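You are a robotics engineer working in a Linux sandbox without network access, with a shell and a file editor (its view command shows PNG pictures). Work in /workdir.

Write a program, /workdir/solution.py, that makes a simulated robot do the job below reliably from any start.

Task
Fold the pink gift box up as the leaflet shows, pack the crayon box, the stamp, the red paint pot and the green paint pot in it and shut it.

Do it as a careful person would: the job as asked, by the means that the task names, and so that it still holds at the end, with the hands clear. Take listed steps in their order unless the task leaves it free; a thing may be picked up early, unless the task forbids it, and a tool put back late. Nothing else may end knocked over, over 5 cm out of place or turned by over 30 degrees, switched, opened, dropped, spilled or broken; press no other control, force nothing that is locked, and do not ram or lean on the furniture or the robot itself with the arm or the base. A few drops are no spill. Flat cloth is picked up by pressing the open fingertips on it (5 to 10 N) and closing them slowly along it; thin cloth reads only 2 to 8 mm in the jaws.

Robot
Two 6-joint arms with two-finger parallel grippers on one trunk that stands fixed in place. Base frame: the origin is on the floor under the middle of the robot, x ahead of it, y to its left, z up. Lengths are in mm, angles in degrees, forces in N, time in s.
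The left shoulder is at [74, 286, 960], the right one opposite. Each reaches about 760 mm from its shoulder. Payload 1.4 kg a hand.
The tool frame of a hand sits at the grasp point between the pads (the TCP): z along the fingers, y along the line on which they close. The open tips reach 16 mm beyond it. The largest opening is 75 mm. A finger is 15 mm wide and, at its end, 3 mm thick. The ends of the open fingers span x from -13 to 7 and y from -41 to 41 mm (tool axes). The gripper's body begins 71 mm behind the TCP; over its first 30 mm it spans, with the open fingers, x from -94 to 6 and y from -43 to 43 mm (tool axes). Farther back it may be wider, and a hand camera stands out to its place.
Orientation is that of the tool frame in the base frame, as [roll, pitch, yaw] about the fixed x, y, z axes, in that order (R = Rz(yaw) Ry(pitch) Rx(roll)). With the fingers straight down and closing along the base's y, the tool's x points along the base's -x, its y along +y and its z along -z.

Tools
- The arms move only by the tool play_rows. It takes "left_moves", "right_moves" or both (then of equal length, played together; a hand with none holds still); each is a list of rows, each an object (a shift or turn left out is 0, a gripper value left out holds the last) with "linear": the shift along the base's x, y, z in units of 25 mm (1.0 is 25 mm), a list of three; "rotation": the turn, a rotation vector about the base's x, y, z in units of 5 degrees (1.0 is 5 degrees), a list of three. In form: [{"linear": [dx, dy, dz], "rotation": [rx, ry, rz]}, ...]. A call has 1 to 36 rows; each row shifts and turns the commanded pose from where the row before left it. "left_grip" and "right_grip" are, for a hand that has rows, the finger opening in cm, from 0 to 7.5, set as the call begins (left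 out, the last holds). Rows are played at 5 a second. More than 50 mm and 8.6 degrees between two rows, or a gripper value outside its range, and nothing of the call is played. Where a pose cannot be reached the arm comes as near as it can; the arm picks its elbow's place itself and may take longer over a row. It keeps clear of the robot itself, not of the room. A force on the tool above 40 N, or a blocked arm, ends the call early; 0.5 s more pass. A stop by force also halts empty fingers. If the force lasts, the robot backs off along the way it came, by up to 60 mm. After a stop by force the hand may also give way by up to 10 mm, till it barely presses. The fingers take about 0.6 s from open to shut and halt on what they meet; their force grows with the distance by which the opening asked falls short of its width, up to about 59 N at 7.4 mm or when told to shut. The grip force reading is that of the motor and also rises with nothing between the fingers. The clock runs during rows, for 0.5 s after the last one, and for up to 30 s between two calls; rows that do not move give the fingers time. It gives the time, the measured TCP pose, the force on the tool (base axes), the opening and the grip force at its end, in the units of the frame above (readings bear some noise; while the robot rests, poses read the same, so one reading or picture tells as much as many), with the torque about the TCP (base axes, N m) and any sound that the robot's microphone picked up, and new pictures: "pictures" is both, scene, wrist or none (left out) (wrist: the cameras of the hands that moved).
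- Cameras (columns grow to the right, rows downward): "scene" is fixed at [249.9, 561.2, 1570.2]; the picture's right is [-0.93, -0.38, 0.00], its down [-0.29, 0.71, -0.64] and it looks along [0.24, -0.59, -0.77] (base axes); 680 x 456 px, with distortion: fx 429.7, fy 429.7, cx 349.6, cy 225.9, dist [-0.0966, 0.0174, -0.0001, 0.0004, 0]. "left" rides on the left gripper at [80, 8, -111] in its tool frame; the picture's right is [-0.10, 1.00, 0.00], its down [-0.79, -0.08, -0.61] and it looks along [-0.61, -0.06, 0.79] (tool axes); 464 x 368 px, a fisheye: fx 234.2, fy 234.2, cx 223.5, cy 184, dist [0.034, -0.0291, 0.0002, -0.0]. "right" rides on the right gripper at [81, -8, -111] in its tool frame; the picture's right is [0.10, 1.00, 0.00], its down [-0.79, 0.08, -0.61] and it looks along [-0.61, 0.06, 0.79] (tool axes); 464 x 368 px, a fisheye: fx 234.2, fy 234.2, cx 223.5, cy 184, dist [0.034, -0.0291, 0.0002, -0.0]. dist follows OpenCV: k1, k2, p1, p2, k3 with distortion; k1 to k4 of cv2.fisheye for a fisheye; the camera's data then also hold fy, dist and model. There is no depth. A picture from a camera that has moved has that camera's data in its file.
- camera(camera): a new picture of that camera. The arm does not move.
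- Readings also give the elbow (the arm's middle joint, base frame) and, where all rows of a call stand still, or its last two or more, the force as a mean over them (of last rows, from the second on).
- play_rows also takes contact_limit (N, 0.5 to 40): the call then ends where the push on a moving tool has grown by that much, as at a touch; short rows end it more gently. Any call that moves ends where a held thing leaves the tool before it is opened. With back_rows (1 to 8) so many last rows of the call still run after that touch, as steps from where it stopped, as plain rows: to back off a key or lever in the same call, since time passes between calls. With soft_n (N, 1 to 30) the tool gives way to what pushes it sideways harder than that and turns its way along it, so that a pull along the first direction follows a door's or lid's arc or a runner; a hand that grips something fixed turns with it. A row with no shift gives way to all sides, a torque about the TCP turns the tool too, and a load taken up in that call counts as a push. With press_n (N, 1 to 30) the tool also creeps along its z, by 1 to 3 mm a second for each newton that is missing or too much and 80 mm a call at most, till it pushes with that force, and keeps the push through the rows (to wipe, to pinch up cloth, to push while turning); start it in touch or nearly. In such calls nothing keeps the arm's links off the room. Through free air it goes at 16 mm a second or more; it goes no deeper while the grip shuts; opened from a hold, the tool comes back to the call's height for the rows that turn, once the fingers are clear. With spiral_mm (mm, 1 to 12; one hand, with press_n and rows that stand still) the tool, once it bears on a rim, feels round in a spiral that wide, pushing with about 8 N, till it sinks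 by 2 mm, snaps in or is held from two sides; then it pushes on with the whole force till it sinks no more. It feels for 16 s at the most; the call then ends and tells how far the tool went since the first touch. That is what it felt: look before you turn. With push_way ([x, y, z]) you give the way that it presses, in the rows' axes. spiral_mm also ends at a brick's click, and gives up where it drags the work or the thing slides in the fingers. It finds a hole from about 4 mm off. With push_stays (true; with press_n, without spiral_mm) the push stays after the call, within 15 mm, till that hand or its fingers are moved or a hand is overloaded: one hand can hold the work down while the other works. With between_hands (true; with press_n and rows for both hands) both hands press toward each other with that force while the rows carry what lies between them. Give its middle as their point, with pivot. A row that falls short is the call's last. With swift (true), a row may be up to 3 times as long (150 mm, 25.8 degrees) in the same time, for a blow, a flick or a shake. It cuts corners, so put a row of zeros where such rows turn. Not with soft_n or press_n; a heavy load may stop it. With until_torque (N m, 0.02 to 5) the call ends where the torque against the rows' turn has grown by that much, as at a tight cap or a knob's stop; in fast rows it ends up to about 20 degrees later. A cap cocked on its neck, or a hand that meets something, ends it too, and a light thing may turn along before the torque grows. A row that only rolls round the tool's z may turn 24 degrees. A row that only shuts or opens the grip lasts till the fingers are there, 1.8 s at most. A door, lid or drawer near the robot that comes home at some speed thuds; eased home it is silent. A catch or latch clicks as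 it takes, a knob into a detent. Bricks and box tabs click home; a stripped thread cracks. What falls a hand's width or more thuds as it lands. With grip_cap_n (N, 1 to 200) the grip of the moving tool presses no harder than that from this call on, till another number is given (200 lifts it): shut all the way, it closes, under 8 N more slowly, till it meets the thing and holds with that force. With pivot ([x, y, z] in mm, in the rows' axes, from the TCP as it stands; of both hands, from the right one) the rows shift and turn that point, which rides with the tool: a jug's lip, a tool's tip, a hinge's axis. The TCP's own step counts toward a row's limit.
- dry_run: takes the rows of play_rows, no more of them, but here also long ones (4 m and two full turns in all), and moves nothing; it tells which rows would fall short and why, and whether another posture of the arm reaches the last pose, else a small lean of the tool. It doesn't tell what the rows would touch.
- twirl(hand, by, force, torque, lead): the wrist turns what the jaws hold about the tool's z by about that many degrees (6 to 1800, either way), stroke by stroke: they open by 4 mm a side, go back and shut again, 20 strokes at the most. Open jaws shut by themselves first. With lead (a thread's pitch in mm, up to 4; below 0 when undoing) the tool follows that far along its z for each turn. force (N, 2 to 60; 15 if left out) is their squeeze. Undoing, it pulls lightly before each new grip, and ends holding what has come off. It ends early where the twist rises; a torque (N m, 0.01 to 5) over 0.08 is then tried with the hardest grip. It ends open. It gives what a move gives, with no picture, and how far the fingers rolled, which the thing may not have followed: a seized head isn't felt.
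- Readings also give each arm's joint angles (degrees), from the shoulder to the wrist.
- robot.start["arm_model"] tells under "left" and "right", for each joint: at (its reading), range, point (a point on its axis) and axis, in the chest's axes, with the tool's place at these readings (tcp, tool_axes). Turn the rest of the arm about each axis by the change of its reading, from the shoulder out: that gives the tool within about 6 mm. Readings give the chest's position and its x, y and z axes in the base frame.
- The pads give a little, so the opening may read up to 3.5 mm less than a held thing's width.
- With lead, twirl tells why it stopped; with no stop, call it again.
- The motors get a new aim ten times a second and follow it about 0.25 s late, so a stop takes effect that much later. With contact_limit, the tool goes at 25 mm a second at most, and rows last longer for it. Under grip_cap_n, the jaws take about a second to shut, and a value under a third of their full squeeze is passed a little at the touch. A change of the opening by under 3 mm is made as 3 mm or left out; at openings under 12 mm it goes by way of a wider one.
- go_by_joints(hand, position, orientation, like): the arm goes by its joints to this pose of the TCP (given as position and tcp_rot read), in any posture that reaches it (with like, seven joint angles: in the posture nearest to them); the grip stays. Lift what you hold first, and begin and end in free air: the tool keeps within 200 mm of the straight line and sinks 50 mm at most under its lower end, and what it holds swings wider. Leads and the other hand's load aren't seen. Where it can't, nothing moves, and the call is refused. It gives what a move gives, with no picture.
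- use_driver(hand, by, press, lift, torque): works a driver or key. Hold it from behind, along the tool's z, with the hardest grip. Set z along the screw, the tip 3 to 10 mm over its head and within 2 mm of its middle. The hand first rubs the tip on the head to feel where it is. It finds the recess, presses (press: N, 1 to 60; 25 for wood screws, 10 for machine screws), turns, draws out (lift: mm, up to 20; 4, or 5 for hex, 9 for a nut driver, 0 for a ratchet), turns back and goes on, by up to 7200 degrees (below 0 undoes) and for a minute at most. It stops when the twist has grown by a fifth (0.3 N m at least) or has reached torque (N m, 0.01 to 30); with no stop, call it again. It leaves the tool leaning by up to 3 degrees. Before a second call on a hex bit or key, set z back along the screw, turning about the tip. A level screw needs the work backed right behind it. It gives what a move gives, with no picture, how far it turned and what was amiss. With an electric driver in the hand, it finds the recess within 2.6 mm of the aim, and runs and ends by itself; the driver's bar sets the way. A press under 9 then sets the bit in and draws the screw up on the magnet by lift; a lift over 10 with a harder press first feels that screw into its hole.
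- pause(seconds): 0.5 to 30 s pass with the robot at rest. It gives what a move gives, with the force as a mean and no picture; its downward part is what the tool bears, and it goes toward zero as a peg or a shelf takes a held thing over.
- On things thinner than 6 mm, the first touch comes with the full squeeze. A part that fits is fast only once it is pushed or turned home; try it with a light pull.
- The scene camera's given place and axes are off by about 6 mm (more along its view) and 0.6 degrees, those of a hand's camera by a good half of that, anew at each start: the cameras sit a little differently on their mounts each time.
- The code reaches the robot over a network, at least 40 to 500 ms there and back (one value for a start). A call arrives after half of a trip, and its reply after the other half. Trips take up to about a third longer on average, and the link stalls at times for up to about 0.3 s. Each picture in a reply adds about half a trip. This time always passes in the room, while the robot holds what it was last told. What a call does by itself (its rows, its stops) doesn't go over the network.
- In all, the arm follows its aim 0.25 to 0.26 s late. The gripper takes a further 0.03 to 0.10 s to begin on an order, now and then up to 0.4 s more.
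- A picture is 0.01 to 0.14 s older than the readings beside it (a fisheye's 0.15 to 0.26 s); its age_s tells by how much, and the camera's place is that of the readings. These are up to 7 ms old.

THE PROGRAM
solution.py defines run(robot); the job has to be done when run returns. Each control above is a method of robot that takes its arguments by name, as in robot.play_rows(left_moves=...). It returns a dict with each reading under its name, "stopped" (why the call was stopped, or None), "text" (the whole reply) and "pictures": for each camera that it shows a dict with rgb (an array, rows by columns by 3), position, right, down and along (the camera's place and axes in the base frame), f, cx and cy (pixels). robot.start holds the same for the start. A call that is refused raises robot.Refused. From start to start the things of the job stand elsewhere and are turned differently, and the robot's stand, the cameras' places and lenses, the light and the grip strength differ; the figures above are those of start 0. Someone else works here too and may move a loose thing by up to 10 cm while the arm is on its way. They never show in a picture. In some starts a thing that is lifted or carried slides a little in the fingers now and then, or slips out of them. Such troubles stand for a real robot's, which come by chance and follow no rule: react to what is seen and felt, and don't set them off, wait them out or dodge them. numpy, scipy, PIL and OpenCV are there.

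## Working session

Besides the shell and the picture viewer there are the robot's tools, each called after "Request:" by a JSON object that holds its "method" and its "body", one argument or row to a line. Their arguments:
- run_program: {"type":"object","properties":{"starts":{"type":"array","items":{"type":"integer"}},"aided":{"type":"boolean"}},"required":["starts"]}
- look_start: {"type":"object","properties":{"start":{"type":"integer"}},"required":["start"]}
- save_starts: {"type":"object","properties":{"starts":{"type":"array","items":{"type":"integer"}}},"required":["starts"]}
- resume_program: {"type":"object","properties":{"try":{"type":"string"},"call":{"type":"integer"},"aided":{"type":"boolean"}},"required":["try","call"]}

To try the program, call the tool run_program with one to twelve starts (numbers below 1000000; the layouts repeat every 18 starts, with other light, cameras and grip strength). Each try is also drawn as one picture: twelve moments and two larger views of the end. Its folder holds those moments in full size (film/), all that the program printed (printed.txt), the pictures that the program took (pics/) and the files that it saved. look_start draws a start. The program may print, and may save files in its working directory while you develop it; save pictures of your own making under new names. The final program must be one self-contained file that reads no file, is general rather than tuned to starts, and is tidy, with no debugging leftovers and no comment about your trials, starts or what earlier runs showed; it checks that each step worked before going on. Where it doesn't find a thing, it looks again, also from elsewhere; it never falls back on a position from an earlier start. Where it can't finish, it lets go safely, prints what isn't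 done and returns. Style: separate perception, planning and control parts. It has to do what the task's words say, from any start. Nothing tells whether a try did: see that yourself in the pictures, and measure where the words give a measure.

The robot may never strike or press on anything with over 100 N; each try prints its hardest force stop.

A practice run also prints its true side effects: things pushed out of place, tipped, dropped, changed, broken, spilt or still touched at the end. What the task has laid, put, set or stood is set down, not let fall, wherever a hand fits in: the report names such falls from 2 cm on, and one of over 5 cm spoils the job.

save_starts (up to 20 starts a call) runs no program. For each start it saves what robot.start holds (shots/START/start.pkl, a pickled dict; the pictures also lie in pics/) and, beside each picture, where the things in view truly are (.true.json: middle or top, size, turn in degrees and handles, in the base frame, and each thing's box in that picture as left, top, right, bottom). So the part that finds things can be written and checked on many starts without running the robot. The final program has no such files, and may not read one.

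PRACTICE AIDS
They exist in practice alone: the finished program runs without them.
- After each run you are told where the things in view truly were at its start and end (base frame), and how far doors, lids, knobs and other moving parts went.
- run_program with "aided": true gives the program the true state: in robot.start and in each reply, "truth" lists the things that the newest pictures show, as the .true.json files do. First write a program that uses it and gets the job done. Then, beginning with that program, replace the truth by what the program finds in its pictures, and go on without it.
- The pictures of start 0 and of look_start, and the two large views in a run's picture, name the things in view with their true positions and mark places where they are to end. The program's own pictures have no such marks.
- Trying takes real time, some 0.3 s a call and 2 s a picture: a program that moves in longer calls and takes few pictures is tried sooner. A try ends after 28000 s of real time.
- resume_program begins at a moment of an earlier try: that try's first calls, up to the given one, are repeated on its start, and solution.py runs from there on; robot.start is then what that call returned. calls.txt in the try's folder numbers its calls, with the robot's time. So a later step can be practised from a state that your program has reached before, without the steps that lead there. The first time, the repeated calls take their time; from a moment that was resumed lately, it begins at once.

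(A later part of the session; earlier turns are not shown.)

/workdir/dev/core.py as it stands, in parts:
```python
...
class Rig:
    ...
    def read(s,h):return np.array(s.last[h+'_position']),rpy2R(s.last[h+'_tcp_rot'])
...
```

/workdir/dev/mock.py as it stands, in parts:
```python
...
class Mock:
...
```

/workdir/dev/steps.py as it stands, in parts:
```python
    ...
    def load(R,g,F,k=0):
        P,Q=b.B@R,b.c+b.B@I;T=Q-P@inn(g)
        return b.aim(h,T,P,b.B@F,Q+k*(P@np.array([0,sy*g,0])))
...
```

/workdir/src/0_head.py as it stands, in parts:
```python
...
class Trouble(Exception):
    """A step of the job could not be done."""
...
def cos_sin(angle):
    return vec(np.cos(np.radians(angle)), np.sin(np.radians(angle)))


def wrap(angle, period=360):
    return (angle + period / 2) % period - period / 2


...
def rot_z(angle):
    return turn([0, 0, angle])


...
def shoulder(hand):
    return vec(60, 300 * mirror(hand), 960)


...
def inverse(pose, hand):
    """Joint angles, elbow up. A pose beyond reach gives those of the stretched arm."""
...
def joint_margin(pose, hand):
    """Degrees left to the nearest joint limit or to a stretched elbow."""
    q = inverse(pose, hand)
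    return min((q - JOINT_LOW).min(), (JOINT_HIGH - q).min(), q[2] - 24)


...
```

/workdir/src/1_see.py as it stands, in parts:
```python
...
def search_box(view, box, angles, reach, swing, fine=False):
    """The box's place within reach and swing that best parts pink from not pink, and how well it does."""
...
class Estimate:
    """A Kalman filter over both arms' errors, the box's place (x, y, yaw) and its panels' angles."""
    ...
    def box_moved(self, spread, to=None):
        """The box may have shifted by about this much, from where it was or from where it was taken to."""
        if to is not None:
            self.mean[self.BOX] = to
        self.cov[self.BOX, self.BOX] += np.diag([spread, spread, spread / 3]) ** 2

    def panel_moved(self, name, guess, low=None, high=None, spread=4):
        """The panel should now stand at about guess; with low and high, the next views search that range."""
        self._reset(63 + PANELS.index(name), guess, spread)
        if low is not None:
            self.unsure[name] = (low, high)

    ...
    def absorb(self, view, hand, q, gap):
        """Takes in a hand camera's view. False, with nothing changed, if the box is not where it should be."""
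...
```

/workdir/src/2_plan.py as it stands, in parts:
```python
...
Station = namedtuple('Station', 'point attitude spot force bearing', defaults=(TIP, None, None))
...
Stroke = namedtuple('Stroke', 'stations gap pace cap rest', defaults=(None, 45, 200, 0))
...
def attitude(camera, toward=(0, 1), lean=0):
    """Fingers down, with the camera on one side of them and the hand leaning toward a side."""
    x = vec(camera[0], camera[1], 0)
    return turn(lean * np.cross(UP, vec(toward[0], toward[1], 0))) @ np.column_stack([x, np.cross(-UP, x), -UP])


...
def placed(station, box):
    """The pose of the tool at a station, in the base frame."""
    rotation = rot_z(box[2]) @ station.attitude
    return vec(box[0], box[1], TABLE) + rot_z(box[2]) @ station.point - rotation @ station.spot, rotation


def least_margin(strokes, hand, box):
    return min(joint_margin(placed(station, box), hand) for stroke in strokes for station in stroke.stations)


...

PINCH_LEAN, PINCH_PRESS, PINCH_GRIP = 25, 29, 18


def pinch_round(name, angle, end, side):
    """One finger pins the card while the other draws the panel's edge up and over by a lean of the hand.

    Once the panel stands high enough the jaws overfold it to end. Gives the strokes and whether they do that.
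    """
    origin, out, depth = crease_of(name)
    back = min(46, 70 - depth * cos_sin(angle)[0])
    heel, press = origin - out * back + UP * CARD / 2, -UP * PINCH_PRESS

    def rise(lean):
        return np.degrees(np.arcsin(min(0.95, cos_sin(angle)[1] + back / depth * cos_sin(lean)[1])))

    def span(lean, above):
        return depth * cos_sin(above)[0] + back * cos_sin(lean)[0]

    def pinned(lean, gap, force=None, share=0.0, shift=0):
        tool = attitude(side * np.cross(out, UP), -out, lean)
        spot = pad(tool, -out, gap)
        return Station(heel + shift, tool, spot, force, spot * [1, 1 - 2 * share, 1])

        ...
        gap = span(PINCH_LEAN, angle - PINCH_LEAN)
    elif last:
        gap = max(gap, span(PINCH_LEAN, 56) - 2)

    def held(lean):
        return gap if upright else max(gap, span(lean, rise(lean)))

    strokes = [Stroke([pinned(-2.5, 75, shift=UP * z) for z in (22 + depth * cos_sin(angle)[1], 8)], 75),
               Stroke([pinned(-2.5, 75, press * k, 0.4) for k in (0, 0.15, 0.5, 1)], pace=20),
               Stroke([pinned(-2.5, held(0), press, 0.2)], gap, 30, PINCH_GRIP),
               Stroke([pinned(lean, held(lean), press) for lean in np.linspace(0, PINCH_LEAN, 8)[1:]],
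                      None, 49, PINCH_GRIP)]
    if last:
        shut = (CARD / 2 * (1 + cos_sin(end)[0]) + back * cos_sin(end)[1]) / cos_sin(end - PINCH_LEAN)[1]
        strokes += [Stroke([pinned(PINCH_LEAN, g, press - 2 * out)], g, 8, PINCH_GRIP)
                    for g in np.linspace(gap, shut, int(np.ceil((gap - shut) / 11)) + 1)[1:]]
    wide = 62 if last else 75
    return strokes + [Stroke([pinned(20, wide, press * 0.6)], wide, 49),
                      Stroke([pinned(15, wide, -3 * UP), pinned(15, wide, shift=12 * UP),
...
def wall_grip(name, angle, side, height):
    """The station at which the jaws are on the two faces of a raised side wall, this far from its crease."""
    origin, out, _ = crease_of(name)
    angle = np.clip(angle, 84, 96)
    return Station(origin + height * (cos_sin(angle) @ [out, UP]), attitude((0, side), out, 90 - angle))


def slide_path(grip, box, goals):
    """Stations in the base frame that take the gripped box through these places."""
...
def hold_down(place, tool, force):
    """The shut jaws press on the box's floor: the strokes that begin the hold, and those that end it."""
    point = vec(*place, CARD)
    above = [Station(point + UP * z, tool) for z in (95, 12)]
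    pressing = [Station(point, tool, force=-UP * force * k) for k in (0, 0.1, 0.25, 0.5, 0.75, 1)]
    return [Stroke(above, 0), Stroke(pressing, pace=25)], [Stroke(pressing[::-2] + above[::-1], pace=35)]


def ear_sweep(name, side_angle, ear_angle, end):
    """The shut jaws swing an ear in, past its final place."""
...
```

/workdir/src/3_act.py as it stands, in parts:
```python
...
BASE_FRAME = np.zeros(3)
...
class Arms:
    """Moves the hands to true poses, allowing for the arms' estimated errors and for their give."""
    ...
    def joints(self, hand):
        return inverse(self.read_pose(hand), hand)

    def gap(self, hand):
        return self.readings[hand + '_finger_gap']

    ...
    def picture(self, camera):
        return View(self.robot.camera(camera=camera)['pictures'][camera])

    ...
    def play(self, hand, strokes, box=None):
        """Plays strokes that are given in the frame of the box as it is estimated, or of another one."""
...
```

```bash
cd /workdir; cat >> src/2_plan.py <<'E'


def viewpoints(target, hand, box, height=120):
    """Reachable stations from which the hand's camera sees a point, the best reachable first."""
    stations = [Station(vec(*(target - 45 * cos_sin(heading)), height), attitude(cos_sin(heading)))
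                for heading in range(0, 360, 45)]
    margins = [joint_margin(placed(station, box), hand) for station in stations]
    return [stations[i] for i in np.argsort(margins)[::-1] if margins[i] > 3]
E
cat > src/4_job.py <<'E'


# ======================================================================================
# The job: each step is played, looked at and repeated where it fell short
# ======================================================================================

class Job:
    def __init__(self, robot):
        self.estimate = Estimate()
        self.arms = Arms(robot, self.estimate)

    def angles(self):
        return {name: self.estimate.angle(name) for name in PANELS}

    def glance(self, hand):
        return self.estimate.absorb(self.arms.picture(hand), hand, self.arms.joints(hand), self.arms.gap(hand))

    def view_from(self, hand, station):
        self.arms.play(hand, [Stroke([station], 75, rest=1)])
        return self.glance(hand)

    def look(self, hand, target=(0, 0)):
        """Updates the estimate from where the hand is and, if that does not show enough, from elsewhere."""
        if self.glance(hand) and not self.estimate.unsure:
            return
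        for attempt, station in enumerate(viewpoints(vec(*target), hand, self.estimate.box)[:4]):
            if self.view_from(hand, station):
                if not self.estimate.unsure or attempt > 0:
                    self.estimate.unsure.clear()
                    return
            else:
                self.estimate.box_moved(35)
        raise Trouble('the box was not found')

    def learn_arm(self, hand, target):
        """Views of the box in several postures tell the arm's errors."""
        box = self.estimate.box
        to_shoulder = rot_z(-box[2]) @ (shoulder(hand) - placed(Station(vec(*target, 0), np.eye(3)), box)[0])
        heading = np.degrees(np.arctan2(to_shoulder[1], to_shoulder[0]))
        for roll, lean, height in ((80, 0, 130), (0, -20, 100), (-80, 20, 90), (0, 0, 80)):
            camera = cos_sin(heading + roll)
            station = Station(vec(*(target - 30 * camera), height), attitude(camera, cos_sin(heading + 90), lean))
            if joint_margin(placed(station, box), hand) > 3:
                self.view_from(hand, station)

    def find_box(self):
        scene = self.arms.picture('scene')
        score, box = search_box(scene, vec(430, 210, 0), np.zeros(len(PANELS)), 200, 48)
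        self.estimate.box_moved(0, box)
        self.glance('left')
        self.learn_arm('left', vec(-30, -40))

    def crease(self, name, wanted, end):
        """Folds a panel over, in rounds, till it springs back to no less than the wanted angle."""
        overfolds = 0
        for _ in range(9):
            angle, box = self.estimate.angle(name), self.estimate.box
            if angle >= wanted - 4 * overfolds:
                return
            strokes, last = max((pinch_round(name, angle, end, side) for side in (-1, 1)),
                                key=lambda plan: least_margin(plan[0][:1], 'left', box))
            self.arms.play('left', strokes)
            overfolds += last
            self.estimate.box_moved(3)
            self.estimate.panel_moved(name, wanted if last else angle + 14, angle - 8, 105)
            self.look('left', HINGES[name][1])
        raise Trouble(f'the {name} does not stay up')

    def slide_box(self, name, goals):
        """Takes the box by a raised side and slides it through these places."""
        box, angle = self.estimate.box, self.estimate.angle(name)
        side = max((-1, 1), key=lambda s: least_margin([Stroke(slide_path(wall_grip(name, angle, s, 17), box, goals))],
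                                                       'left', BASE_FRAME))
        grip, above = wall_grip(name, angle, side, 17), wall_grip(name, angle, side, 90)
        self.arms.play('left', [Stroke([above], 36), Stroke([grip], pace=25), Stroke([], 0, cap=20)])
        self.arms.play('left', [Stroke(slide_path(grip, box, goals), pace=49, cap=20, rest=1)], BASE_FRAME)
        self.estimate.box_moved(8, goals[-1])
        self.arms.play('left', [Stroke([], 36), Stroke([above], pace=40)])
        self.estimate.panel_moved(name, angle)
        self.look('left')

    def hold(self, hand, place, tool):
        """Presses the box down. Gives the strokes that let go of it."""
        begin, end = hold_down(place, tool, 30)
        self.arms.play(hand, begin)
        return end

    def tuck_ear(self, hand, name):
        side = 'side' + name[-1]
        for end in (135, 145, 150):
            self.arms.play(hand, ear_sweep(name, self.estimate.angle(side), self.estimate.angle(name), end))
            self.estimate.box_moved(2)
            self.estimate.panel_moved(side, self.estimate.angle(side))
            self.estimate.panel_moved(name, 72, -4, 110)
            self.glance(hand)
            if self.estimate.angle(name) > 55:
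                return
        raise Trouble(f'the {name} does not stay in')
E
cat > dev/h.py <<'E'
"""practice harness: loads src/*.py, spies on the robot, keeps checkpoints"""
import glob,pickle,time,sys,os,threading
for _f in sorted(glob.glob('/workdir/src/[0-9]_*.py')):exec(compile(open(_f).read(),_f,'exec'))
np.set_printoptions(precision=1,suppress=True,linewidth=170)
TN={'front':'front wall','top':'wall top','inner':'inner wall','back':'back wall','lid':'lid','flap':'lid flap'}
for _m,_w in(('-','right'),('+','left')):TN.update({'side'+_m:_w+' side','front ear'+_m:_w+' front ear','back ear'+_m:_w+' back ear','wing'+_m:_w+' lid wing'})
SH={n:''.join(w[0] for w in n.strip('+-').split())+n[-1] if n[-1] in'+-' else n for n in PANELS}
def watchdog(spy,total,idle=200):
    t0=time.time()
    def w():
        for _ in range(100000):
            time.sleep(2)
            if time.time()-t0>total or time.time()-spy.beat>idle:
                print('WATCHDOG',flush=True);import faulthandler;faulthandler.dump_traceback(sys.stderr)
                import _thread;_thread.interrupt_main();time.sleep(20);os._exit(3)
    threading.Thread(target=w,daemon=True).start()
def key(r):return np.r_[r['t']*.3,r['left_position'],r['right_position'],r['left_finger_gap']*.3,r['right_finger_gap']*.3]
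class Spy:
    def __init__(s,robot,total=1500):
        s.r=robot;s.start=robot.start;s.Refused=robot.Refused;s.last=robot.start;s.truth={};s.fresh={};s.job=None;s.beat=time.time();s.n=0;s.blob=None;s.snaps=0
        s.note(robot.start);watchdog(s,total);s.f=open('ck.pkl','wb');s.mock=hasattr(robot,'put')
    def note(s,r):
        s.beat=time.time()
        if 'left_position' in r:s.last=r
        if r.get('truth'):s.fresh={x['name']:x for x in r['truth']};s.truth.update(s.fresh)
    def keep(s):
        j=s.job
        if j is None:return
        blob=pickle.dumps(({k:v for k,v in j.__dict__.items() if k not in('arms','estimate')},j.estimate.__dict__,s.truth))
        pickle.dump((key(s.last),{k:v for k,v in j.arms.__dict__.items() if k not in('robot','estimate','readings')},None if blob==s.blob else blob,{k:v for k,v in s.last.items() if k not in('pictures','truth','arm_model')}),s.f);s.blob=blob;s.f.flush()
    def __getattr__(s,name):
        def call(**k):
            s.keep();r=getattr(s.r,name)(**k);s.note(r);s.n+=1
            for l in r['text'].split('\n'):
                if ':' not in l[:26] and 'joints allow' not in l and l.strip() and name!='camera' or any(w in l for w in('sound','click','reach','short','heard')):print('   >>',s.n,l[:170])
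            if name=='camera' and not s.mock:
                p=dict(r['pictures'][k['camera']]);p['rgb']=cv2.imencode('.png',p['rgb'])[1]
                pickle.dump(dict(cam=k['camera'],pic=p,last={k:v for k,v in s.last.items() if k!='pictures'},truth=s.truth,est=s.job.estimate.__dict__),open('snap%03d.pkl'%s.snaps,'wb'))
            s.snaps+=name=='camera'
            return r
        return call
    def restore(s,run):
        best=None
        for e in records(run):
            d=abs(e[0]-key(s.start)).max()
            if best is None or d<=best[0]+1e-6:best=(d,e)
        j=s.job;a,b,t=pickle.loads(best[1][2]);j.__dict__.update(a);j.estimate.__dict__.update(b);j.arms.__dict__.update(best[1][1]);s.truth={**t,**s.truth};print('restored %.1f'%best[0])
def records(run):
    f=open(glob.glob('/workdir/runs/%03d_*/ck.pkl'%run)[0],'rb');blob=None
    for _ in range(5000):
        try:e=pickle.load(f)
        except EOFError:return
        blob=e[2] or blob;yield e[0],e[1],blob,e[3]
def true_box(T):b=T['pink gift box'];return vec(*b['centre'][:2],b['yaw']-180)
class DevJob(Job):
    def __init__(s,robot,run=None,total=1500):
        spy=Spy(robot,total);super().__init__(spy);spy.job=s;DevJob.spy=spy
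        if run is not None and robot.start['t']>0:spy.restore(run)
    def glance(s,hand):
        E=s.estimate;un=list(E.unsure)
        if s.spy.mock:E.unsure.clear();return True
        ok=super().glance(hand);T=s.spy.truth;txt=''
        if T:
            e=E.box-true_box(T);e[2]=wrap(e[2]);F=s.spy.fresh;txt=str(e)
            for n in PANELS:
                a=F.get('pink gift box '+TN[n],{}).get('now')
                if a is not None and(n in un or abs(a-E.angle(n))>4):txt+=' %s %.0f/%.0f'%(SH[n],E.angle(n),a)
        else:txt=str(E.box)+' '.join(' %s %.0f'%(SH[n],E.angle(n)) for n in un)
        print(' see%d'%(s.spy.snaps-1),'t%.0f'%s.spy.last['t'],hand[0],'ok' if ok else 'NO','%d/%d'%E.quality[:2],txt,'?%s'%list(E.unsure) if E.unsure else '');return ok
    def true(s,tag='',cam='scene',adopt=False):
        s.arms.picture(cam);F=s.spy.fresh;T=s.spy.truth
        A={n:F['pink gift box '+TN[n]]['now'] for n in PANELS if 'pink gift box '+TN[n] in F}
        print(' TRUE%d'%(s.spy.snaps-1),tag,true_box(T),'z',T['pink gift box']['centre'][2],' '.join('%s=%.0f'%(SH[n],a) for n,a in A.items() if abs(a)>1.5))
        if adopt:
            for n,a in A.items():s.estimate.panel_moved(n,a,spread=1);s.estimate.unsure.pop(n,None)
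    def st(s,tag,h):
        x=s.arms.station(h,s.estimate.box);L=s.spy.last
        print('  ',tag,h[0],'tip',x.point,'lean',-np.degrees(np.arcsin(x.attitude[:2,2])),'F',rot_z(-s.estimate.box[2])@L[h+'_ft_force'],'gap',L[h+'_finger_gap'],'gf',L[h+'_gripper_force'],'t%.0f'%L['t'])
    def trace(s,h,strokes,cam=None,skip=0):
        for i,k in enumerate(strokes):
            s.arms.play(h,[k])
            if i>=skip:
                s.st('s%d'%i,h)
                if cam:s.true('',cam)
def main(robot,plan,run=None,total=1500):
    j=DevJob(robot,run,total)
    try:plan(j)
    except Trouble as e:print('TROUBLE',e)
    j.spy.keep();print('calls',j.spy.n,'t',j.spy.last['t'])
E
cat > dev/mock2.py <<'E'
import sys,importlib.util
sys.path.insert(0,'/workdir/dev')
from mock import *
import h
r=Mock(int(sys.argv[1])%18)
if len(sys.argv)>2:
    E=list(h.records(int(sys.argv[2])));e=E[-1] if len(sys.argv)<4 else min(E,key=lambda e:abs(e[3]['t']-float(sys.argv[3])))
    r.s.update(e[3]);r.s['truth']=list(pickle.loads(e[2])[2].values());r.s['text']='';r.start=dict(r.s)
sp=importlib.util.spec_from_file_location('sol','/workdir/solution.py');m=importlib.util.module_from_spec(sp);sp.loader.exec_module(m)
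os.makedirs('/tmp/mock',exist_ok=True);os.chdir('/tmp/mock');m.run(r);print('MOCK DONE')
E
cat > dev/m.sh <<'E'
#!/bin/bash
cd /workdir; timeout 100 python3 dev/mock2.py "$@" 2>&1 | grep -v -e ' tip \[' -e ' TRUE' | tail -12
E
cat > solution.py <<'E'
import sys
sys.path.insert(0,'/workdir/dev')
from h import *
def plan(j):
    j.find_box()
    j.crease('side-',76,160)
    j.slide_box('side-',[vec(385,380,0)])
    j.crease('wing-',86,171)
    j.slide_box('side-',[vec(*p) for p in[(375,380,-20),(345,350,-55),(345,300,-125),(385,200,-170),(385,135,-180)]])
    j.crease('side+',76,160)
    j.crease('wing+',86,171)
    j.crease('flap',90,174)
    j.slide_box('side+',[vec(355,122,-180)])
    j.arms.play('left',[Stroke([Station(vec(0,-200,150),attitude((1,0)))],75)])
    j.learn_arm('right',vec(10,110));j.true()
    print(j.estimate.tip_errors)
def run(robot):main(robot,plan)
E
dev/m.sh 11
```

```text
{'left': [], 'right': []}
calls 152 t 201.00000000000003
MOCK DONE
```

Request:
{"method": "run_program", "body": {
  "starts": [11],
  "aided": true
}}

```text
start 11: the program ran to its end; ended at 132 s after 69 calls; force stops 1, the hardest at 40 N; side effects: gift box is still touched; picture: runs/040_start11/film.png
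truly, at the start (base frame, mm): pink gift box middle [401.0, 124.0, 741.0], turned -179.0 degrees; crayon box middle [475.0, -313.0, 757.0], turned -88.0 degrees; pink gift box inside top [402.0, 122.0, 743.0], turned -179.0 degrees; stamp middle [310.0, -309.0, 758.0], turned -97.0 degrees; red paint pot middle [394.0, -273.0, 763.0], turned -111.0 degrees; green paint pot middle [392.0, -349.0, 763.0], turned -71.0 degrees; pink gift box right back ear middle [295.0, 23.0, 741.0], turned to 0.0 degrees (shut 90.0, open 0.0); pink gift box right side middle [292.0, 122.0, 741.0], turned to 0.0 degrees (shut 90.0, open 0.0); goods board middle [390.0, -311.0, 744.0], turned -91.0 degrees; pink gift box right lid wing middle [307.0, -74.0, 741.0], turned to 0.0 degrees (shut 90.0, open 0.0); pink gift box back wall middle [404.0, 25.0, 741.0], turned to -0.0 degrees (shut 90.0, open 0.0); pink gift box lid flap middle [408.0, -158.0, 741.0], turned to 0.0 degrees (shut 90.0, open 0.0); pink gift box lid middle [406.0, -69.0, 741.0], turned to 0.0 degrees (shut 90.0, open 0.0); pink gift box right front ear middle [290.0, 223.0, 741.0], turned to -0.0 degrees (shut 90.0, open 0.0); pink gift box front wall middle [399.0, 223.0, 741.0], turned to -0.0 degrees (shut 90.0, open 0.0); pink gift box wall top middle [398.0, 249.0, 741.0], turned to -0.0 degrees (shut 90.0, open 0.0)
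truly, at the end (base frame, mm): pink gift box middle [386.0, 127.0, 742.0], turned -178.0 degrees; crayon box middle [475.0, -313.0, 757.0], turned -88.0 degrees; pink gift box inside top [386.0, 125.0, 743.0], turned -178.0 degrees; stamp middle [310.0, -309.0, 758.0], turned -97.0 degrees; red paint pot middle [394.0, -273.0, 763.0], turned -111.0 degrees; green paint pot middle [392.0, -349.0, 763.0], turned -71.0 degrees; pink gift box right side middle [277.0, 122.0, 742.0], turned to 0.0 degrees (shut 90.0, open 0.0); pink gift box right front ear middle [273.0, 224.0, 742.0], turned to 0.1 degrees (shut 90.0, open 0.0); pink gift box right back ear middle [282.0, 24.0, 742.0], turned to 0.1 degrees (shut 90.0, open 0.0); pink gift box front wall middle [382.0, 226.0, 742.0], turned to 0.0 degrees (shut 90.0, open 0.0); pink gift box wall top middle [381.0, 252.0, 742.0], turned to -0.0 degrees (shut 90.0, open 0.0); pink gift box back wall middle [390.0, 28.0, 741.0], turned to -0.0 degrees (shut 90.0, open 0.0); pink gift box inner wall middle [380.0, 277.0, 742.0], turned to -0.0 degrees (shut 90.0, open 0.0); pink gift box left side middle [495.0, 131.0, 742.0], turned to 0.0 degrees (shut 90.0, open 0.0); pink gift box right lid wing middle [295.0, -73.0, 742.0], turned to 0.0 degrees (shut 90.0, open 0.0); pink gift box left front ear middle [491.0, 233.0, 742.0], turned to 0.0 degrees (shut 90.0, open 0.0)
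truly, parts that move: pink gift box right back ear turns from 90 (shut) to 0 (open) degrees: 0 at the start, 0 to 0.1 on the way, 0.1 at the end; pink gift box right side turns from 90 (shut) to 0 (open) degrees: 0 at the start, 0 to 0 on the way, 0 at the end; pink gift box right lid wing turns from 90 (shut) to 0 (open) degrees: 0 at the start, 0 to 0 on the way, 0 at the end; pink gift box back wall turns from 90 (shut) to 0 (open) degrees: -0 at the start, -0 to -0 on the way, -0 at the end; pink gift box lid flap turns from 90 (shut) to 0 (open) degrees: 0 at the start, 0 to 0 on the way, 0 at the end; pink gift box lid turns from 90 (shut) to 0 (open) degrees: 0 at the start, 0 to 0 on the way, 0 at the end; pink gift box right front ear turns from 90 (shut) to 0 (open) degrees: -0 at the start, -0 to 0.1 on the way, 0.1 at the end; pink gift box front wall turns from 90 (shut) to 0 (open) degrees: -0 at the start, -0 to -0 on the way, 0 at the end
   >> 69 stopped in row 2 (left hand): the force on the tool passed its limit at 40 N (the readings are from after the stop); the commanded pose is now the measured one
TROUBLE the left hand was halted (stopped in row 2 (left hand): the force on the tool passed its limit at 40 N (the readings are from after the stop); the commanded pose is now the measured one)
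calls 69 t 131.9
```

```bash
cd /workdir; cat runs/040_start11/printed.txt | cut -c1-200
```

```text
   >> 69 stopped in row 2 (left hand): the force on the tool passed its limit at 40 N (the readings are from after the stop); the commanded pose is now the measured one
TROUBLE the left hand was halted (stopped in row 2 (left hand): the force on the tool passed its limit at 40 N (the readings are from after the stop); the commanded pose is now the measured one)
calls 69 t 131.9
```

```bash
cd /workdir; sed -i "s/s.mock=hasattr(robot,'put')/s.mock=type(robot).__name__=='Mock'/" dev/h.py; dev/m.sh 11
```

```text
{'left': [], 'right': []}
calls 152 t 201.00000000000003
MOCK DONE
```

Request:
{"method": "run_program", "body": {
  "starts": [11],
  "aided": true
}}

```text
start 11: the program ran to its end; ended at 170 s after 98 calls; force stops 1, the hardest at 40 N; side effects: none; picture: runs/041_start11/film.png
truly, at the start (base frame, mm): pink gift box middle [401.0, 124.0, 741.0], turned -179.0 degrees; crayon box middle [475.0, -313.0, 757.0], turned -88.0 degrees; pink gift box inside top [402.0, 122.0, 743.0], turned -179.0 degrees; stamp middle [310.0, -309.0, 758.0], turned -97.0 degrees; red paint pot middle [394.0, -273.0, 763.0], turned -111.0 degrees; green paint pot middle [392.0, -349.0, 763.0], turned -71.0 degrees; pink gift box right back ear middle [295.0, 23.0, 741.0], turned to 0.0 degrees (shut 90.0, open 0.0); pink gift box right side middle [292.0, 122.0, 741.0], turned to 0.0 degrees (shut 90.0, open 0.0); goods board middle [390.0, -311.0, 744.0], turned -91.0 degrees; pink gift box right lid wing middle [307.0, -74.0, 741.0], turned to 0.0 degrees (shut 90.0, open 0.0); pink gift box back wall middle [404.0, 25.0, 741.0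], turned to -0.0 degrees (shut 90.0, open 0.0); pink gift box lid flap middle [408.0, -158.0, 741.0], turned to 0.0 degrees (shut 90.0, open 0.0); pink gift box lid middle [406.0, -69.0, 741.0], turned to 0.0 degrees (shut 90.0, open 0.0); pink gift box right front ear middle [290.0, 223.0, 741.0], turned to -0.0 degrees (shut 90.0, open 0.0); pink gift box front wall middle [399.0, 223.0, 741.0], turned to -0.0 degrees (shut 90.0, open 0.0); pink gift box wall top middle [398.0, 249.0, 741.0], turned to -0.0 degrees (shut 90.0, open 0.0)
truly, at the end (base frame, mm): pink gift box middle [393.0, 136.0, 742.0], turned 0.0 degrees; crayon box middle [475.0, -313.0, 757.0], turned -88.0 degrees; pink gift box inside top [393.0, 137.0, 743.0], turned 0.0 degrees; stamp middle [310.0, -309.0, 758.0], turned -97.0 degrees; red paint pot middle [394.0, -273.0, 763.0], turned -111.0 degrees; green paint pot middle [392.0, -349.0, 763.0], turned -71.0 degrees; pink gift box left side middle [285.0, 135.0, 748.0], turned to 16.3 degrees (shut 90.0, open 0.0); pink gift box left front ear middle [286.0, 33.0, 748.0], turned to 0.1 degrees (shut 90.0, open 0.0); pink gift box left back ear middle [285.0, 234.0, 748.0], turned to 0.4 degrees (shut 90.0, open 0.0); pink gift box front wall middle [394.0, 36.0, 742.0], turned to 0.2 degrees (shut 90.0, open 0.0); pink gift box back wall middle [393.0, 235.0, 742.0], turned to 0.1 degrees (shut 90.0, open 0.0); pink gift box wall top middle [394.0, 10.0, 742.0], turned to 0.0 degrees (shut 90.0, open 0.0); pink gift box inner wall middle [394.0, -15.0, 742.0], turned to 0.0 degrees (shut 90.0, open 0.0); pink gift box right side middle [485.0, 136.0, 764.0], turned to 77.0 degrees (shut 90.0, open 0.0); pink gift box left lid wing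 middle [294.0, 331.0, 742.0], turned to 0.1 degrees (shut 90.0, open 0.0); pink gift box right front ear middle [485.0, 34.0, 764.0], turned to 1.2 degrees (shut 90.0, open 0.0)
truly, parts that move: pink gift box right back ear turns from 90 (shut) to 0 (open) degrees: 0 at the start, -11.9 to 1.2 on the way, 1.2 at the end; pink gift box right side turns from 90 (shut) to 0 (open) degrees: 0 at the start, 0 to 140.8 on the way, 77 at the end; pink gift box right lid wing turns from 90 (shut) to 0 (open) degrees: 0 at the start, 0 to 170.3 on the way, 88.3 at the end; pink gift box back wall turns from 90 (shut) to 0 (open) degrees: -0 at the start, -0.1 to 0.1 on the way, 0.1 at the end; pink gift box lid flap turns from 90 (shut) to 0 (open) degrees: 0 at the start, 0 to 0.1 on the way, 0.1 at the end; pink gift box lid turns from 90 (shut) to 0 (open) degrees: 0 at the start, 0 to 0.1 on the way, 0 at the end; pink gift box right front ear turns from 90 (shut) to 0 (open) degrees: -0 at the start, -11.9 to 1.3 on the way, 1.2 at the end; pink gift box front wall turns from 90 (shut) to 0 (open) degrees: -0 at the start, -0.1 to 0.2 on the way, 0.2 at the end
 see1 t0 l ok 217/221 [-3.2 -3.   1.4] 
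 see2 t4 l ok 166/170 [-7.5 -1.   0.5] 
 see3 t8 l ok 133/137 [-9.3 -0.1  0.6] 
 see4 t12 l ok 128/131 [-10.6  -1.3   0.4] 
 see5 t16 l ok 163/176 [-10.6  -1.3   0.4] 
 see6 t28 l ok 72/100 [-10.6  -1.6   0.2] s- 13/15 
 see7 t39 l ok 83/97 [-11.5   0.1   0.3] s- 28/26 
 see8 t50 l ok 80/95 [-10.4  -0.2  -0.7] s- 40/39 
 see9 t67 l ok 85/98 [-10.7  -0.7  -0.7] s- 72/71 
 see10 t86 l ok 83/95 [-10.4   0.7  -0.5] s- 79/77 
 see11 t97 l ok 139/161 [-10.8   1.8  -0.2] 
 see12 t110 l ok 64/74 [-10.4  -0.3   0.4] w- 24/21 
 see13 t121 l ok 66/76 [-10.3   0.3   0.1] w- 44/43 
 see14 t140 l ok 70/80 [-9.3  0.6 -0. ] w- 90/88 
 see15 t160 l ok 177/193 [-4.8 -1.5  0.2] 
   >> 98 stopped in row 7 (left hand): the force on the tool passed its limit at 40 N (the readings are from after the stop); the commanded pose is now the measured one
TROUBLE the left hand was halted (stopped in row 7 (left hand): the force on the tool passed its limit at 40 N (the readings are from after the stop); the commanded pose is now the measured one)
calls 98 t 169.7
```

```bash
cd /workdir; cat > /tmp/a.py <<'E'
import sys;sys.path.insert(0,'dev')
from h import *
for e in records(41):
    L=e[3];F=np.array(L['left_ft_force'])
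    if np.linalg.norm(F)>24:print(L['t'],np.array(L['left_position']),F,'%.0f'%np.linalg.norm(F),L['left_finger_gap'],L['left_gripper_force'],e[1]['command']['left'][0]-L['left_position'])
E
timeout 100 python3 /tmp/a.py
```

```text
21.3 [294.8 110.6 757.2] [-3.   1.3 25.8] 26 74.8 0.0 [-42.4  13.8 -35.3]
25.2 [310.4 114.7 765.7] [-4.4  2.4 25.3] 26 61.2 7.7 [  7.2 -12.2 -54.7]
32.6 [293.3 109.9 756.9] [-0.5  1.2 27.1] 27 74.8 0.1 [-41.7  15.6 -34.8]
34.1 [294.4 111.1 756.9] [-1.   0.2 24.4] 24 67.8 14.9 [-50.1  17.1 -35.3]
36.4 [311.4 114.8 764.8] [-3.6  0.3 26.6] 27 57.6 7.6 [  7.8 -11.6 -54.8]
43.4 [294.9 111.9 757.1] [-0.3  0.9 24.6] 25 74.2 0.1 [-42.3  15.  -35.3]
45.0 [295.4 113.9 756.3] [ 0.2 -0.7 24.8] 25 68.8 14.8 [-50.2  15.7 -34.9]
47.2 [318.8 117.3 763.3] [-1.4 -0.7 25.8] 26 50.2 1.4 [  6.4 -12.8 -55.6]
54.6 [297.4 112.5 756.8] [-0.9  0.6 25.2] 25 74.8 0.3 [-42.   15.5 -35.4]
56.2 [300.4 114.2 756.2] [-0.5 -0.4 25.9] 26 61.6 4.6 [-52.3  16.5 -35.3]
58.5 [317.  117.1 764.6] [-3.7  1.2 25.8] 26 56.0 0.0 [ 12.6 -11.6 -58. ]
59.9 [322.4 117.4 762.1] [-0.9 -1.6 26.9] 27 45.2 0.1 [ 29.1 -15.7 -59.3]
61.0 [325.6 117.7 761. ] [ 1.7 -2.6 25.8] 26 38.4 0.0 [ 33.1 -16.3 -61.2]
62.1 [329.8 118.1 758.3] [-7.3  2.9 27.2] 28 28.2 0.0 [ 36.1 -17.1 -61.4]
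63.7 [330.9 118.6 756.6] [-1.3 -0.4 24.3] 24 19.4 5.8 [ 42.2 -18.  -62.6]
71.5 [306.4 113.8 756.7] [-0.8  0.7 26.8] 27 74.8 0.1 [-44.3  15.1 -36.7]
72.6 [305.2 115.  756. ] [ 0.9 -1.4 25.5] 26 75.0 0.0 [-52.3  16.7 -36.3]
74.9 [320.7 117.8 767.9] [-3.7  1.4 26.5] 27 74.0 0.0 [  3.4 -10.4 -57.1]
76.3 [326.2 118.1 765.7] [ 1.1 -2.  26.7] 27 62.8 0.1 [ 20.3 -14.5 -59.4]
78.4 [330.8 118.2 763.3] [-2.  0. 27.] 27 51.2 0.1 [ 23.2 -14.9 -60.2]
79.7 [334.6 118.5 761.8] [ 0.9 -1.8 26.6] 27 43.6 0.0 [ 26.9 -15.6 -61.9]
81.0 [339.  118.5 759.6] [-3.3  0.5 26.8] 27 33.4 0.1 [ 30.1 -16.  -62.8]
82.5 [337.6 119.2 758.1] [ 2.7 -2.9 25.8] 26 24.8 6.3 [ 39.1 -17.1 -64.4]
102.4 [304.3 166.7 756.1] [ 2.6 -1.1 25.9] 26 74.4 0.1 [-46.1   9.9 -29.8]
103.9 [306.  168.5 756.4] [ 1.2 -2.  23.9] 24 68.0 14.9 [-56.2  10.9 -30.5]
106.3 [323.3 170.3 765.1] [-1.7 -0.1 27.5] 28 58.8 7.1 [  8.8 -15.  -51.8]
113.9 [306.2 166.5 756.3] [ 0.6  0.7 25.3] 25 74.2 0.1 [-47.    9.8 -30.3]
118.0 [332.7 170.1 762.8] [ 3.5 -1.4 24.8] 25 48.2 0.1 [  8.  -16.1 -53.4]
127.1 [315.4 167.4 756. ] [-1.2  0.6 24. ] 24 61.2 4.2 [-60.4  12.8 -31.3]
129.5 [332.9 170.7 764.4] [-4.   1.4 26.9] 27 57.8 0.2 [  9.6 -15.4 -54.8]
130.9 [337.7 170.9 762.4] [-5.6  0.6 26.3] 27 48.4 0.1 [ 27.7 -19.6 -56.5]
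132.5 [341.3 170.8 760.9] [-5.   0.7 26.6] 27 41.0 0.0 [ 31.1 -20.  -57.9]
134.1 [346.2 170.6 758.5] [-4.9  0.7 26. ] 26 30.0 0.1 [ 33.2 -20.4 -58.4]
135.2 [349.7 170.4 757.3] [-1.8 -0.2 25.2] 25 23.2 0.0 [ 36.7 -20.7 -60. ]
136.3 [355.  170.4 754.5] [-2.3  0.3 26.1] 26 11.2 0.0 [ 38.3 -21.2 -59.8]
165.3 [289.6 122.7 756.8] [-2.5 -2.2 25.4] 26 74.8 0.1 [-40.4  14.6 -32.3]
166.9 [291.3 122.  757.3] [-2.   0.8 24.3] 24 72.0 14.1 [-49.6  18.1 -33.2]
```

```bash
cd /workdir; cat > /tmp/a.py <<'E'
import sys;sys.path.insert(0,'dev')
from h import *
for r in(40,41):
  E=list(records(r))
  for e in E[-4:]:
    L=e[3];print(L['t'],np.array(L['left_position']),L['left_tcp_rot'],L['left_ft_force'],L['left_torque'],L['left_finger_gap'],L['left_joint angles'],inverse(e[1]['command']['left'],'left'))
  print(L['text'][:400])
E
timeout 100 python3 /tmp/a.py; ls runs/041_start11/film
```

```text
127.4 [475.6 133.9 774.2] [-174.5, 0.5, 90.0] [-0.3, 0.2, -0.3] [-0.03, -0.04, 0.01] 36.0 [25.8, 59.2, 0.0, 63.4, 62.1, 87.1, -64.3] [ 25.8  59.7  62.5  63.2  87.4 -64.3]
128.6 [481.  133.8 840.3] [-173.9, 0.2, 90.1] [-8.8, 3.9, -1.9] [-0.07, -0.09, 0.05] 36.0 [25.5, 57.2, 0.0, 51.9, 76.3, 87.2, -64.5] [ 25.4  57.4  50.1  77.9  87.4 -64.7]
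130.7 [285.7 131.7 764.2] [177.3, 0.8, 89.8] [-1.0, 3.9, 3.4] [0.02, 0.06, -0.02] 75.0 [43.9, 26.0, 0.0, 127.4, 24.1, 91.3, -46.2] [ 43.8  26.1 127.3  24.8  91.7 -46.2]
131.9 [285.8 131.7 762.2] [177.3, 0.8, 90.0] [-0.2, -0.7, 0.0] [0.02, -0.01, -0.01] 75.0 [43.9, 26.4, 0.0, 127.5, 23.6, 91.3, -46.0] [ 43.9  26.5 127.4  23.6  91.3 -46.1]
t: 131.9
left_position: [285.8, 131.7, 762.2]
left_tcp_rot: [177.3, 0.8, 90.0]
left_ft_force: [-0.2, -0.7, 0.0]
left_torque: [0.02, -0.01, -0.01]
left_finger_gap: 75.0
left_gripper_force: 0.0
left_joint angles: [43.9, 26.4, 0.0, 127.5, 23.6, 91.3, -46.0]
left_elbow: [159.0, 205.3, 1196.0]
right_position: [290.6, -266.1, 1011.1]
right_tcp_rot: [179.6, -0.2, -180.0]
right_ft_force: [0.0, -0.4, 0.0]

163.2 [298.1 121.1 772.4] [173.8, 1.3, 91.8] [0.0, 0.2, 3.0] [0.07, 0.04, 0.02] 75.0 [44.8, 25.7, 0.0, 125.4, 23.7, 93.6, -43.5] [ 44.8  26.2 125.8  23.6  93.8 -43.4]
165.3 [289.6 122.7 756.8] [175.7, 1.2, 92.1] [-2.5, -2.2, 25.4] [0.02, -0.82, -0.04] 74.8 [44.9, 28.1, 0.0, 126.4, 21.6, 92.3, -43.0] [ 44.8  33.4 129.3  20.6  85.9 -42.7]
166.9 [291.3 122.  757.3] [175.7, 1.2, 92.0] [-2.0, 0.8, 24.3] [0.08, -0.7, 0.02] 72.0 [44.9, 28.3, 0.0, 125.9, 21.9, 92.4, -43.1] [ 44.5  33.9 129.   22.4  84.3 -43. ]
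169.7 [302.  129.1 774.2] [-157.4, -2.1, 91.5] [1.9, -1.9, 0.4] [0.11, 0.08, 0.04] 62.0 [35.5, 43.8, 0.0, 97.8, 57.9, 78.2, -54.6] [ 35.5  43.8  97.8  57.9  78.2 -54.7]
t: 169.7
left_position: [302.0, 129.1, 774.2]
left_tcp_rot: [-157.4, -2.1, 91.5]
left_ft_force: [1.9, -1.9, 0.4]
left_torque: [0.11, 0.08, 0.04]
left_finger_gap: 62.0
left_gripper_force: 0.0
left_joint angles: [35.5, 43.8, 0.0, 97.8, 57.9, 78.2, -54.6]
left_elbow: [225.0, 182.1, 1150.0]
right_position: [290.6, -266.1, 1011.1]
right_tcp_rot: [179.6, -0.2, -180.0]
right_ft_force: [-0.8, 0.1, 0.5]
ri
00_0s.png
01_8s.png
02_27s.png
03_39s.png
04_56s.png
05_67s.png
06_84s.png
07_95s.png
08_114s.png
09_129s.png
10_158s.png
11_170s.png
```

View /workdir/runs/041_start11/film.png

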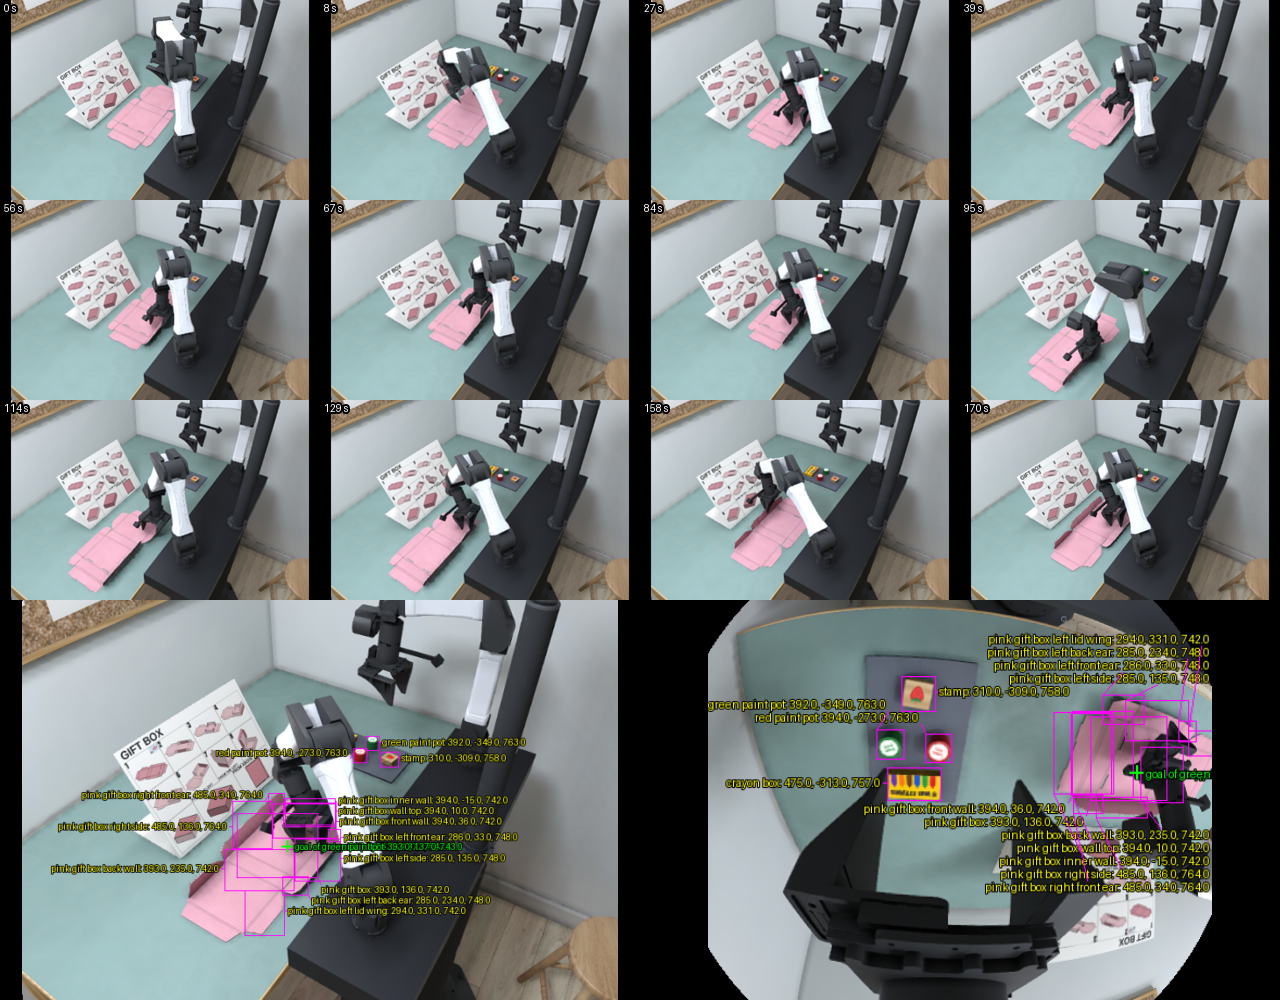

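```bash
cd /workdir; python3 - <<'E'
p='src/2_plan.py';s=open(p).read()
s=s.replace("PINCH_LEAN, PINCH_PRESS, PINCH_GRIP = 25, 29, 18","PINCH_LEAN, PINCH_GRIP = 25, 18")
s=s.replace("def pinch_round(name, angle, end, side):","def pinch_round(name, angle, end, side, force):")
s=s.replace("-UP * PINCH_PRESS","-UP * force")
s=s.replace("""               Stroke([pinned(-2.5, 75, press * k, 0.4) for k in (0, 0.15, 0.5, 1)], pace=20),""","""               Stroke([pinned(-2.5, 75, press * k, 0.4) for k in (0, 0.05, 0.2, 0.5, 1)], pace=20),""")
s=s.replace("np.linspace(0, PINCH_LEAN, 8)[1:]]","np.linspace(0, PINCH_LEAN, 10)[1:]]")
open(p,'w').write(s)
p='src/3_act.py';s=open(p).read()
s+='''
    def withdraw(self, hand, gap):
        """Opens the jaws and lifts the hand straight up from where it is."""
        here = self.station(hand, BASE_FRAME)
        above = here._replace(point=vec(*here.point[:2], max(here.point[2] + 30, 90)))
        self.play(hand, [Stroke([here._replace(point=here.point + 2 * UP)], gap), Stroke([above], pace=25)], BASE_FRAME)

    def attempt(self, hand, strokes, box=None, gap=None):
        """Plays the strokes and tells whether they ran through. If not, the hand is withdrawn with that gap."""
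        try:
            self.play(hand, strokes, box)
        except Halted:
            self.withdraw(hand, gap)
            return False
        return True
'''
open(p,'w').write(s)
p='src/4_job.py';s=open(p).read()
s=s.replace("""        self.arms = Arms(robot, self.estimate)
""","""        self.arms = Arms(robot, self.estimate)
        self.press = 28
""")
s=s.replace("pinch_round(name, angle, end, side) for","pinch_round(name, angle, end, side, self.press) for")
s=s.replace("""            self.arms.play('left', strokes)
            overfolds += last
""","""            if self.arms.attempt('left', strokes, gap=75):
                overfolds += last
            else:
                self.press = max(self.press - 1.5, 23)
""")
open(p,'w').write(s)
E
tail -6 runs/041_start11/calls.txt
cat > solution.py <<'E'
import sys
sys.path.insert(0,'/workdir/dev')
from h import *
def plan(j):
    j.crease('side+',76,160)
    j.crease('wing+',86,171)
    j.crease('flap',90,174)
    j.slide_box('side+',[vec(350,122,-180)])
    j.arms.play('left',[Stroke([Station(vec(0,-200,150),attitude((1,0)))],75)])
    j.learn_arm('right',vec(10,110));j.true()
    print(j.estimate.tip_errors)
def run(robot):main(robot,plan,41)
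E
dev/m.sh 11 41 160
```

```text
93 160.5 s play_rows
94 160.8 s camera
95 163.2 s play_rows
96 165.3 s play_rows
97 166.9 s play_rows
98 169.7 s play_rows
restored 0.0
{'left': [array([ 2.8, -0.2, -5. ]), array([ 2.8, -0.2, -4.8]), array([ 2.9, -0.2, -4.7]), array([ 2.8, -0.2, -4.6]), array([ 2.9, -0.2, -4.8]), array([ 2.8, -0.2, -4.7]), array([ 2.9, -0.2, -4.8]), array([ 2.8, -0.2, -4.6]), array([ 2.7, -0.2, -4.3]), array([ 2.7, -0.2, -4.6]), array([ 2.8, -0.2, -4.7]), array([ 2.7, -0.2, -4.4])], 'right': []}
calls 85 t 277.89999999999975
MOCK DONE
```

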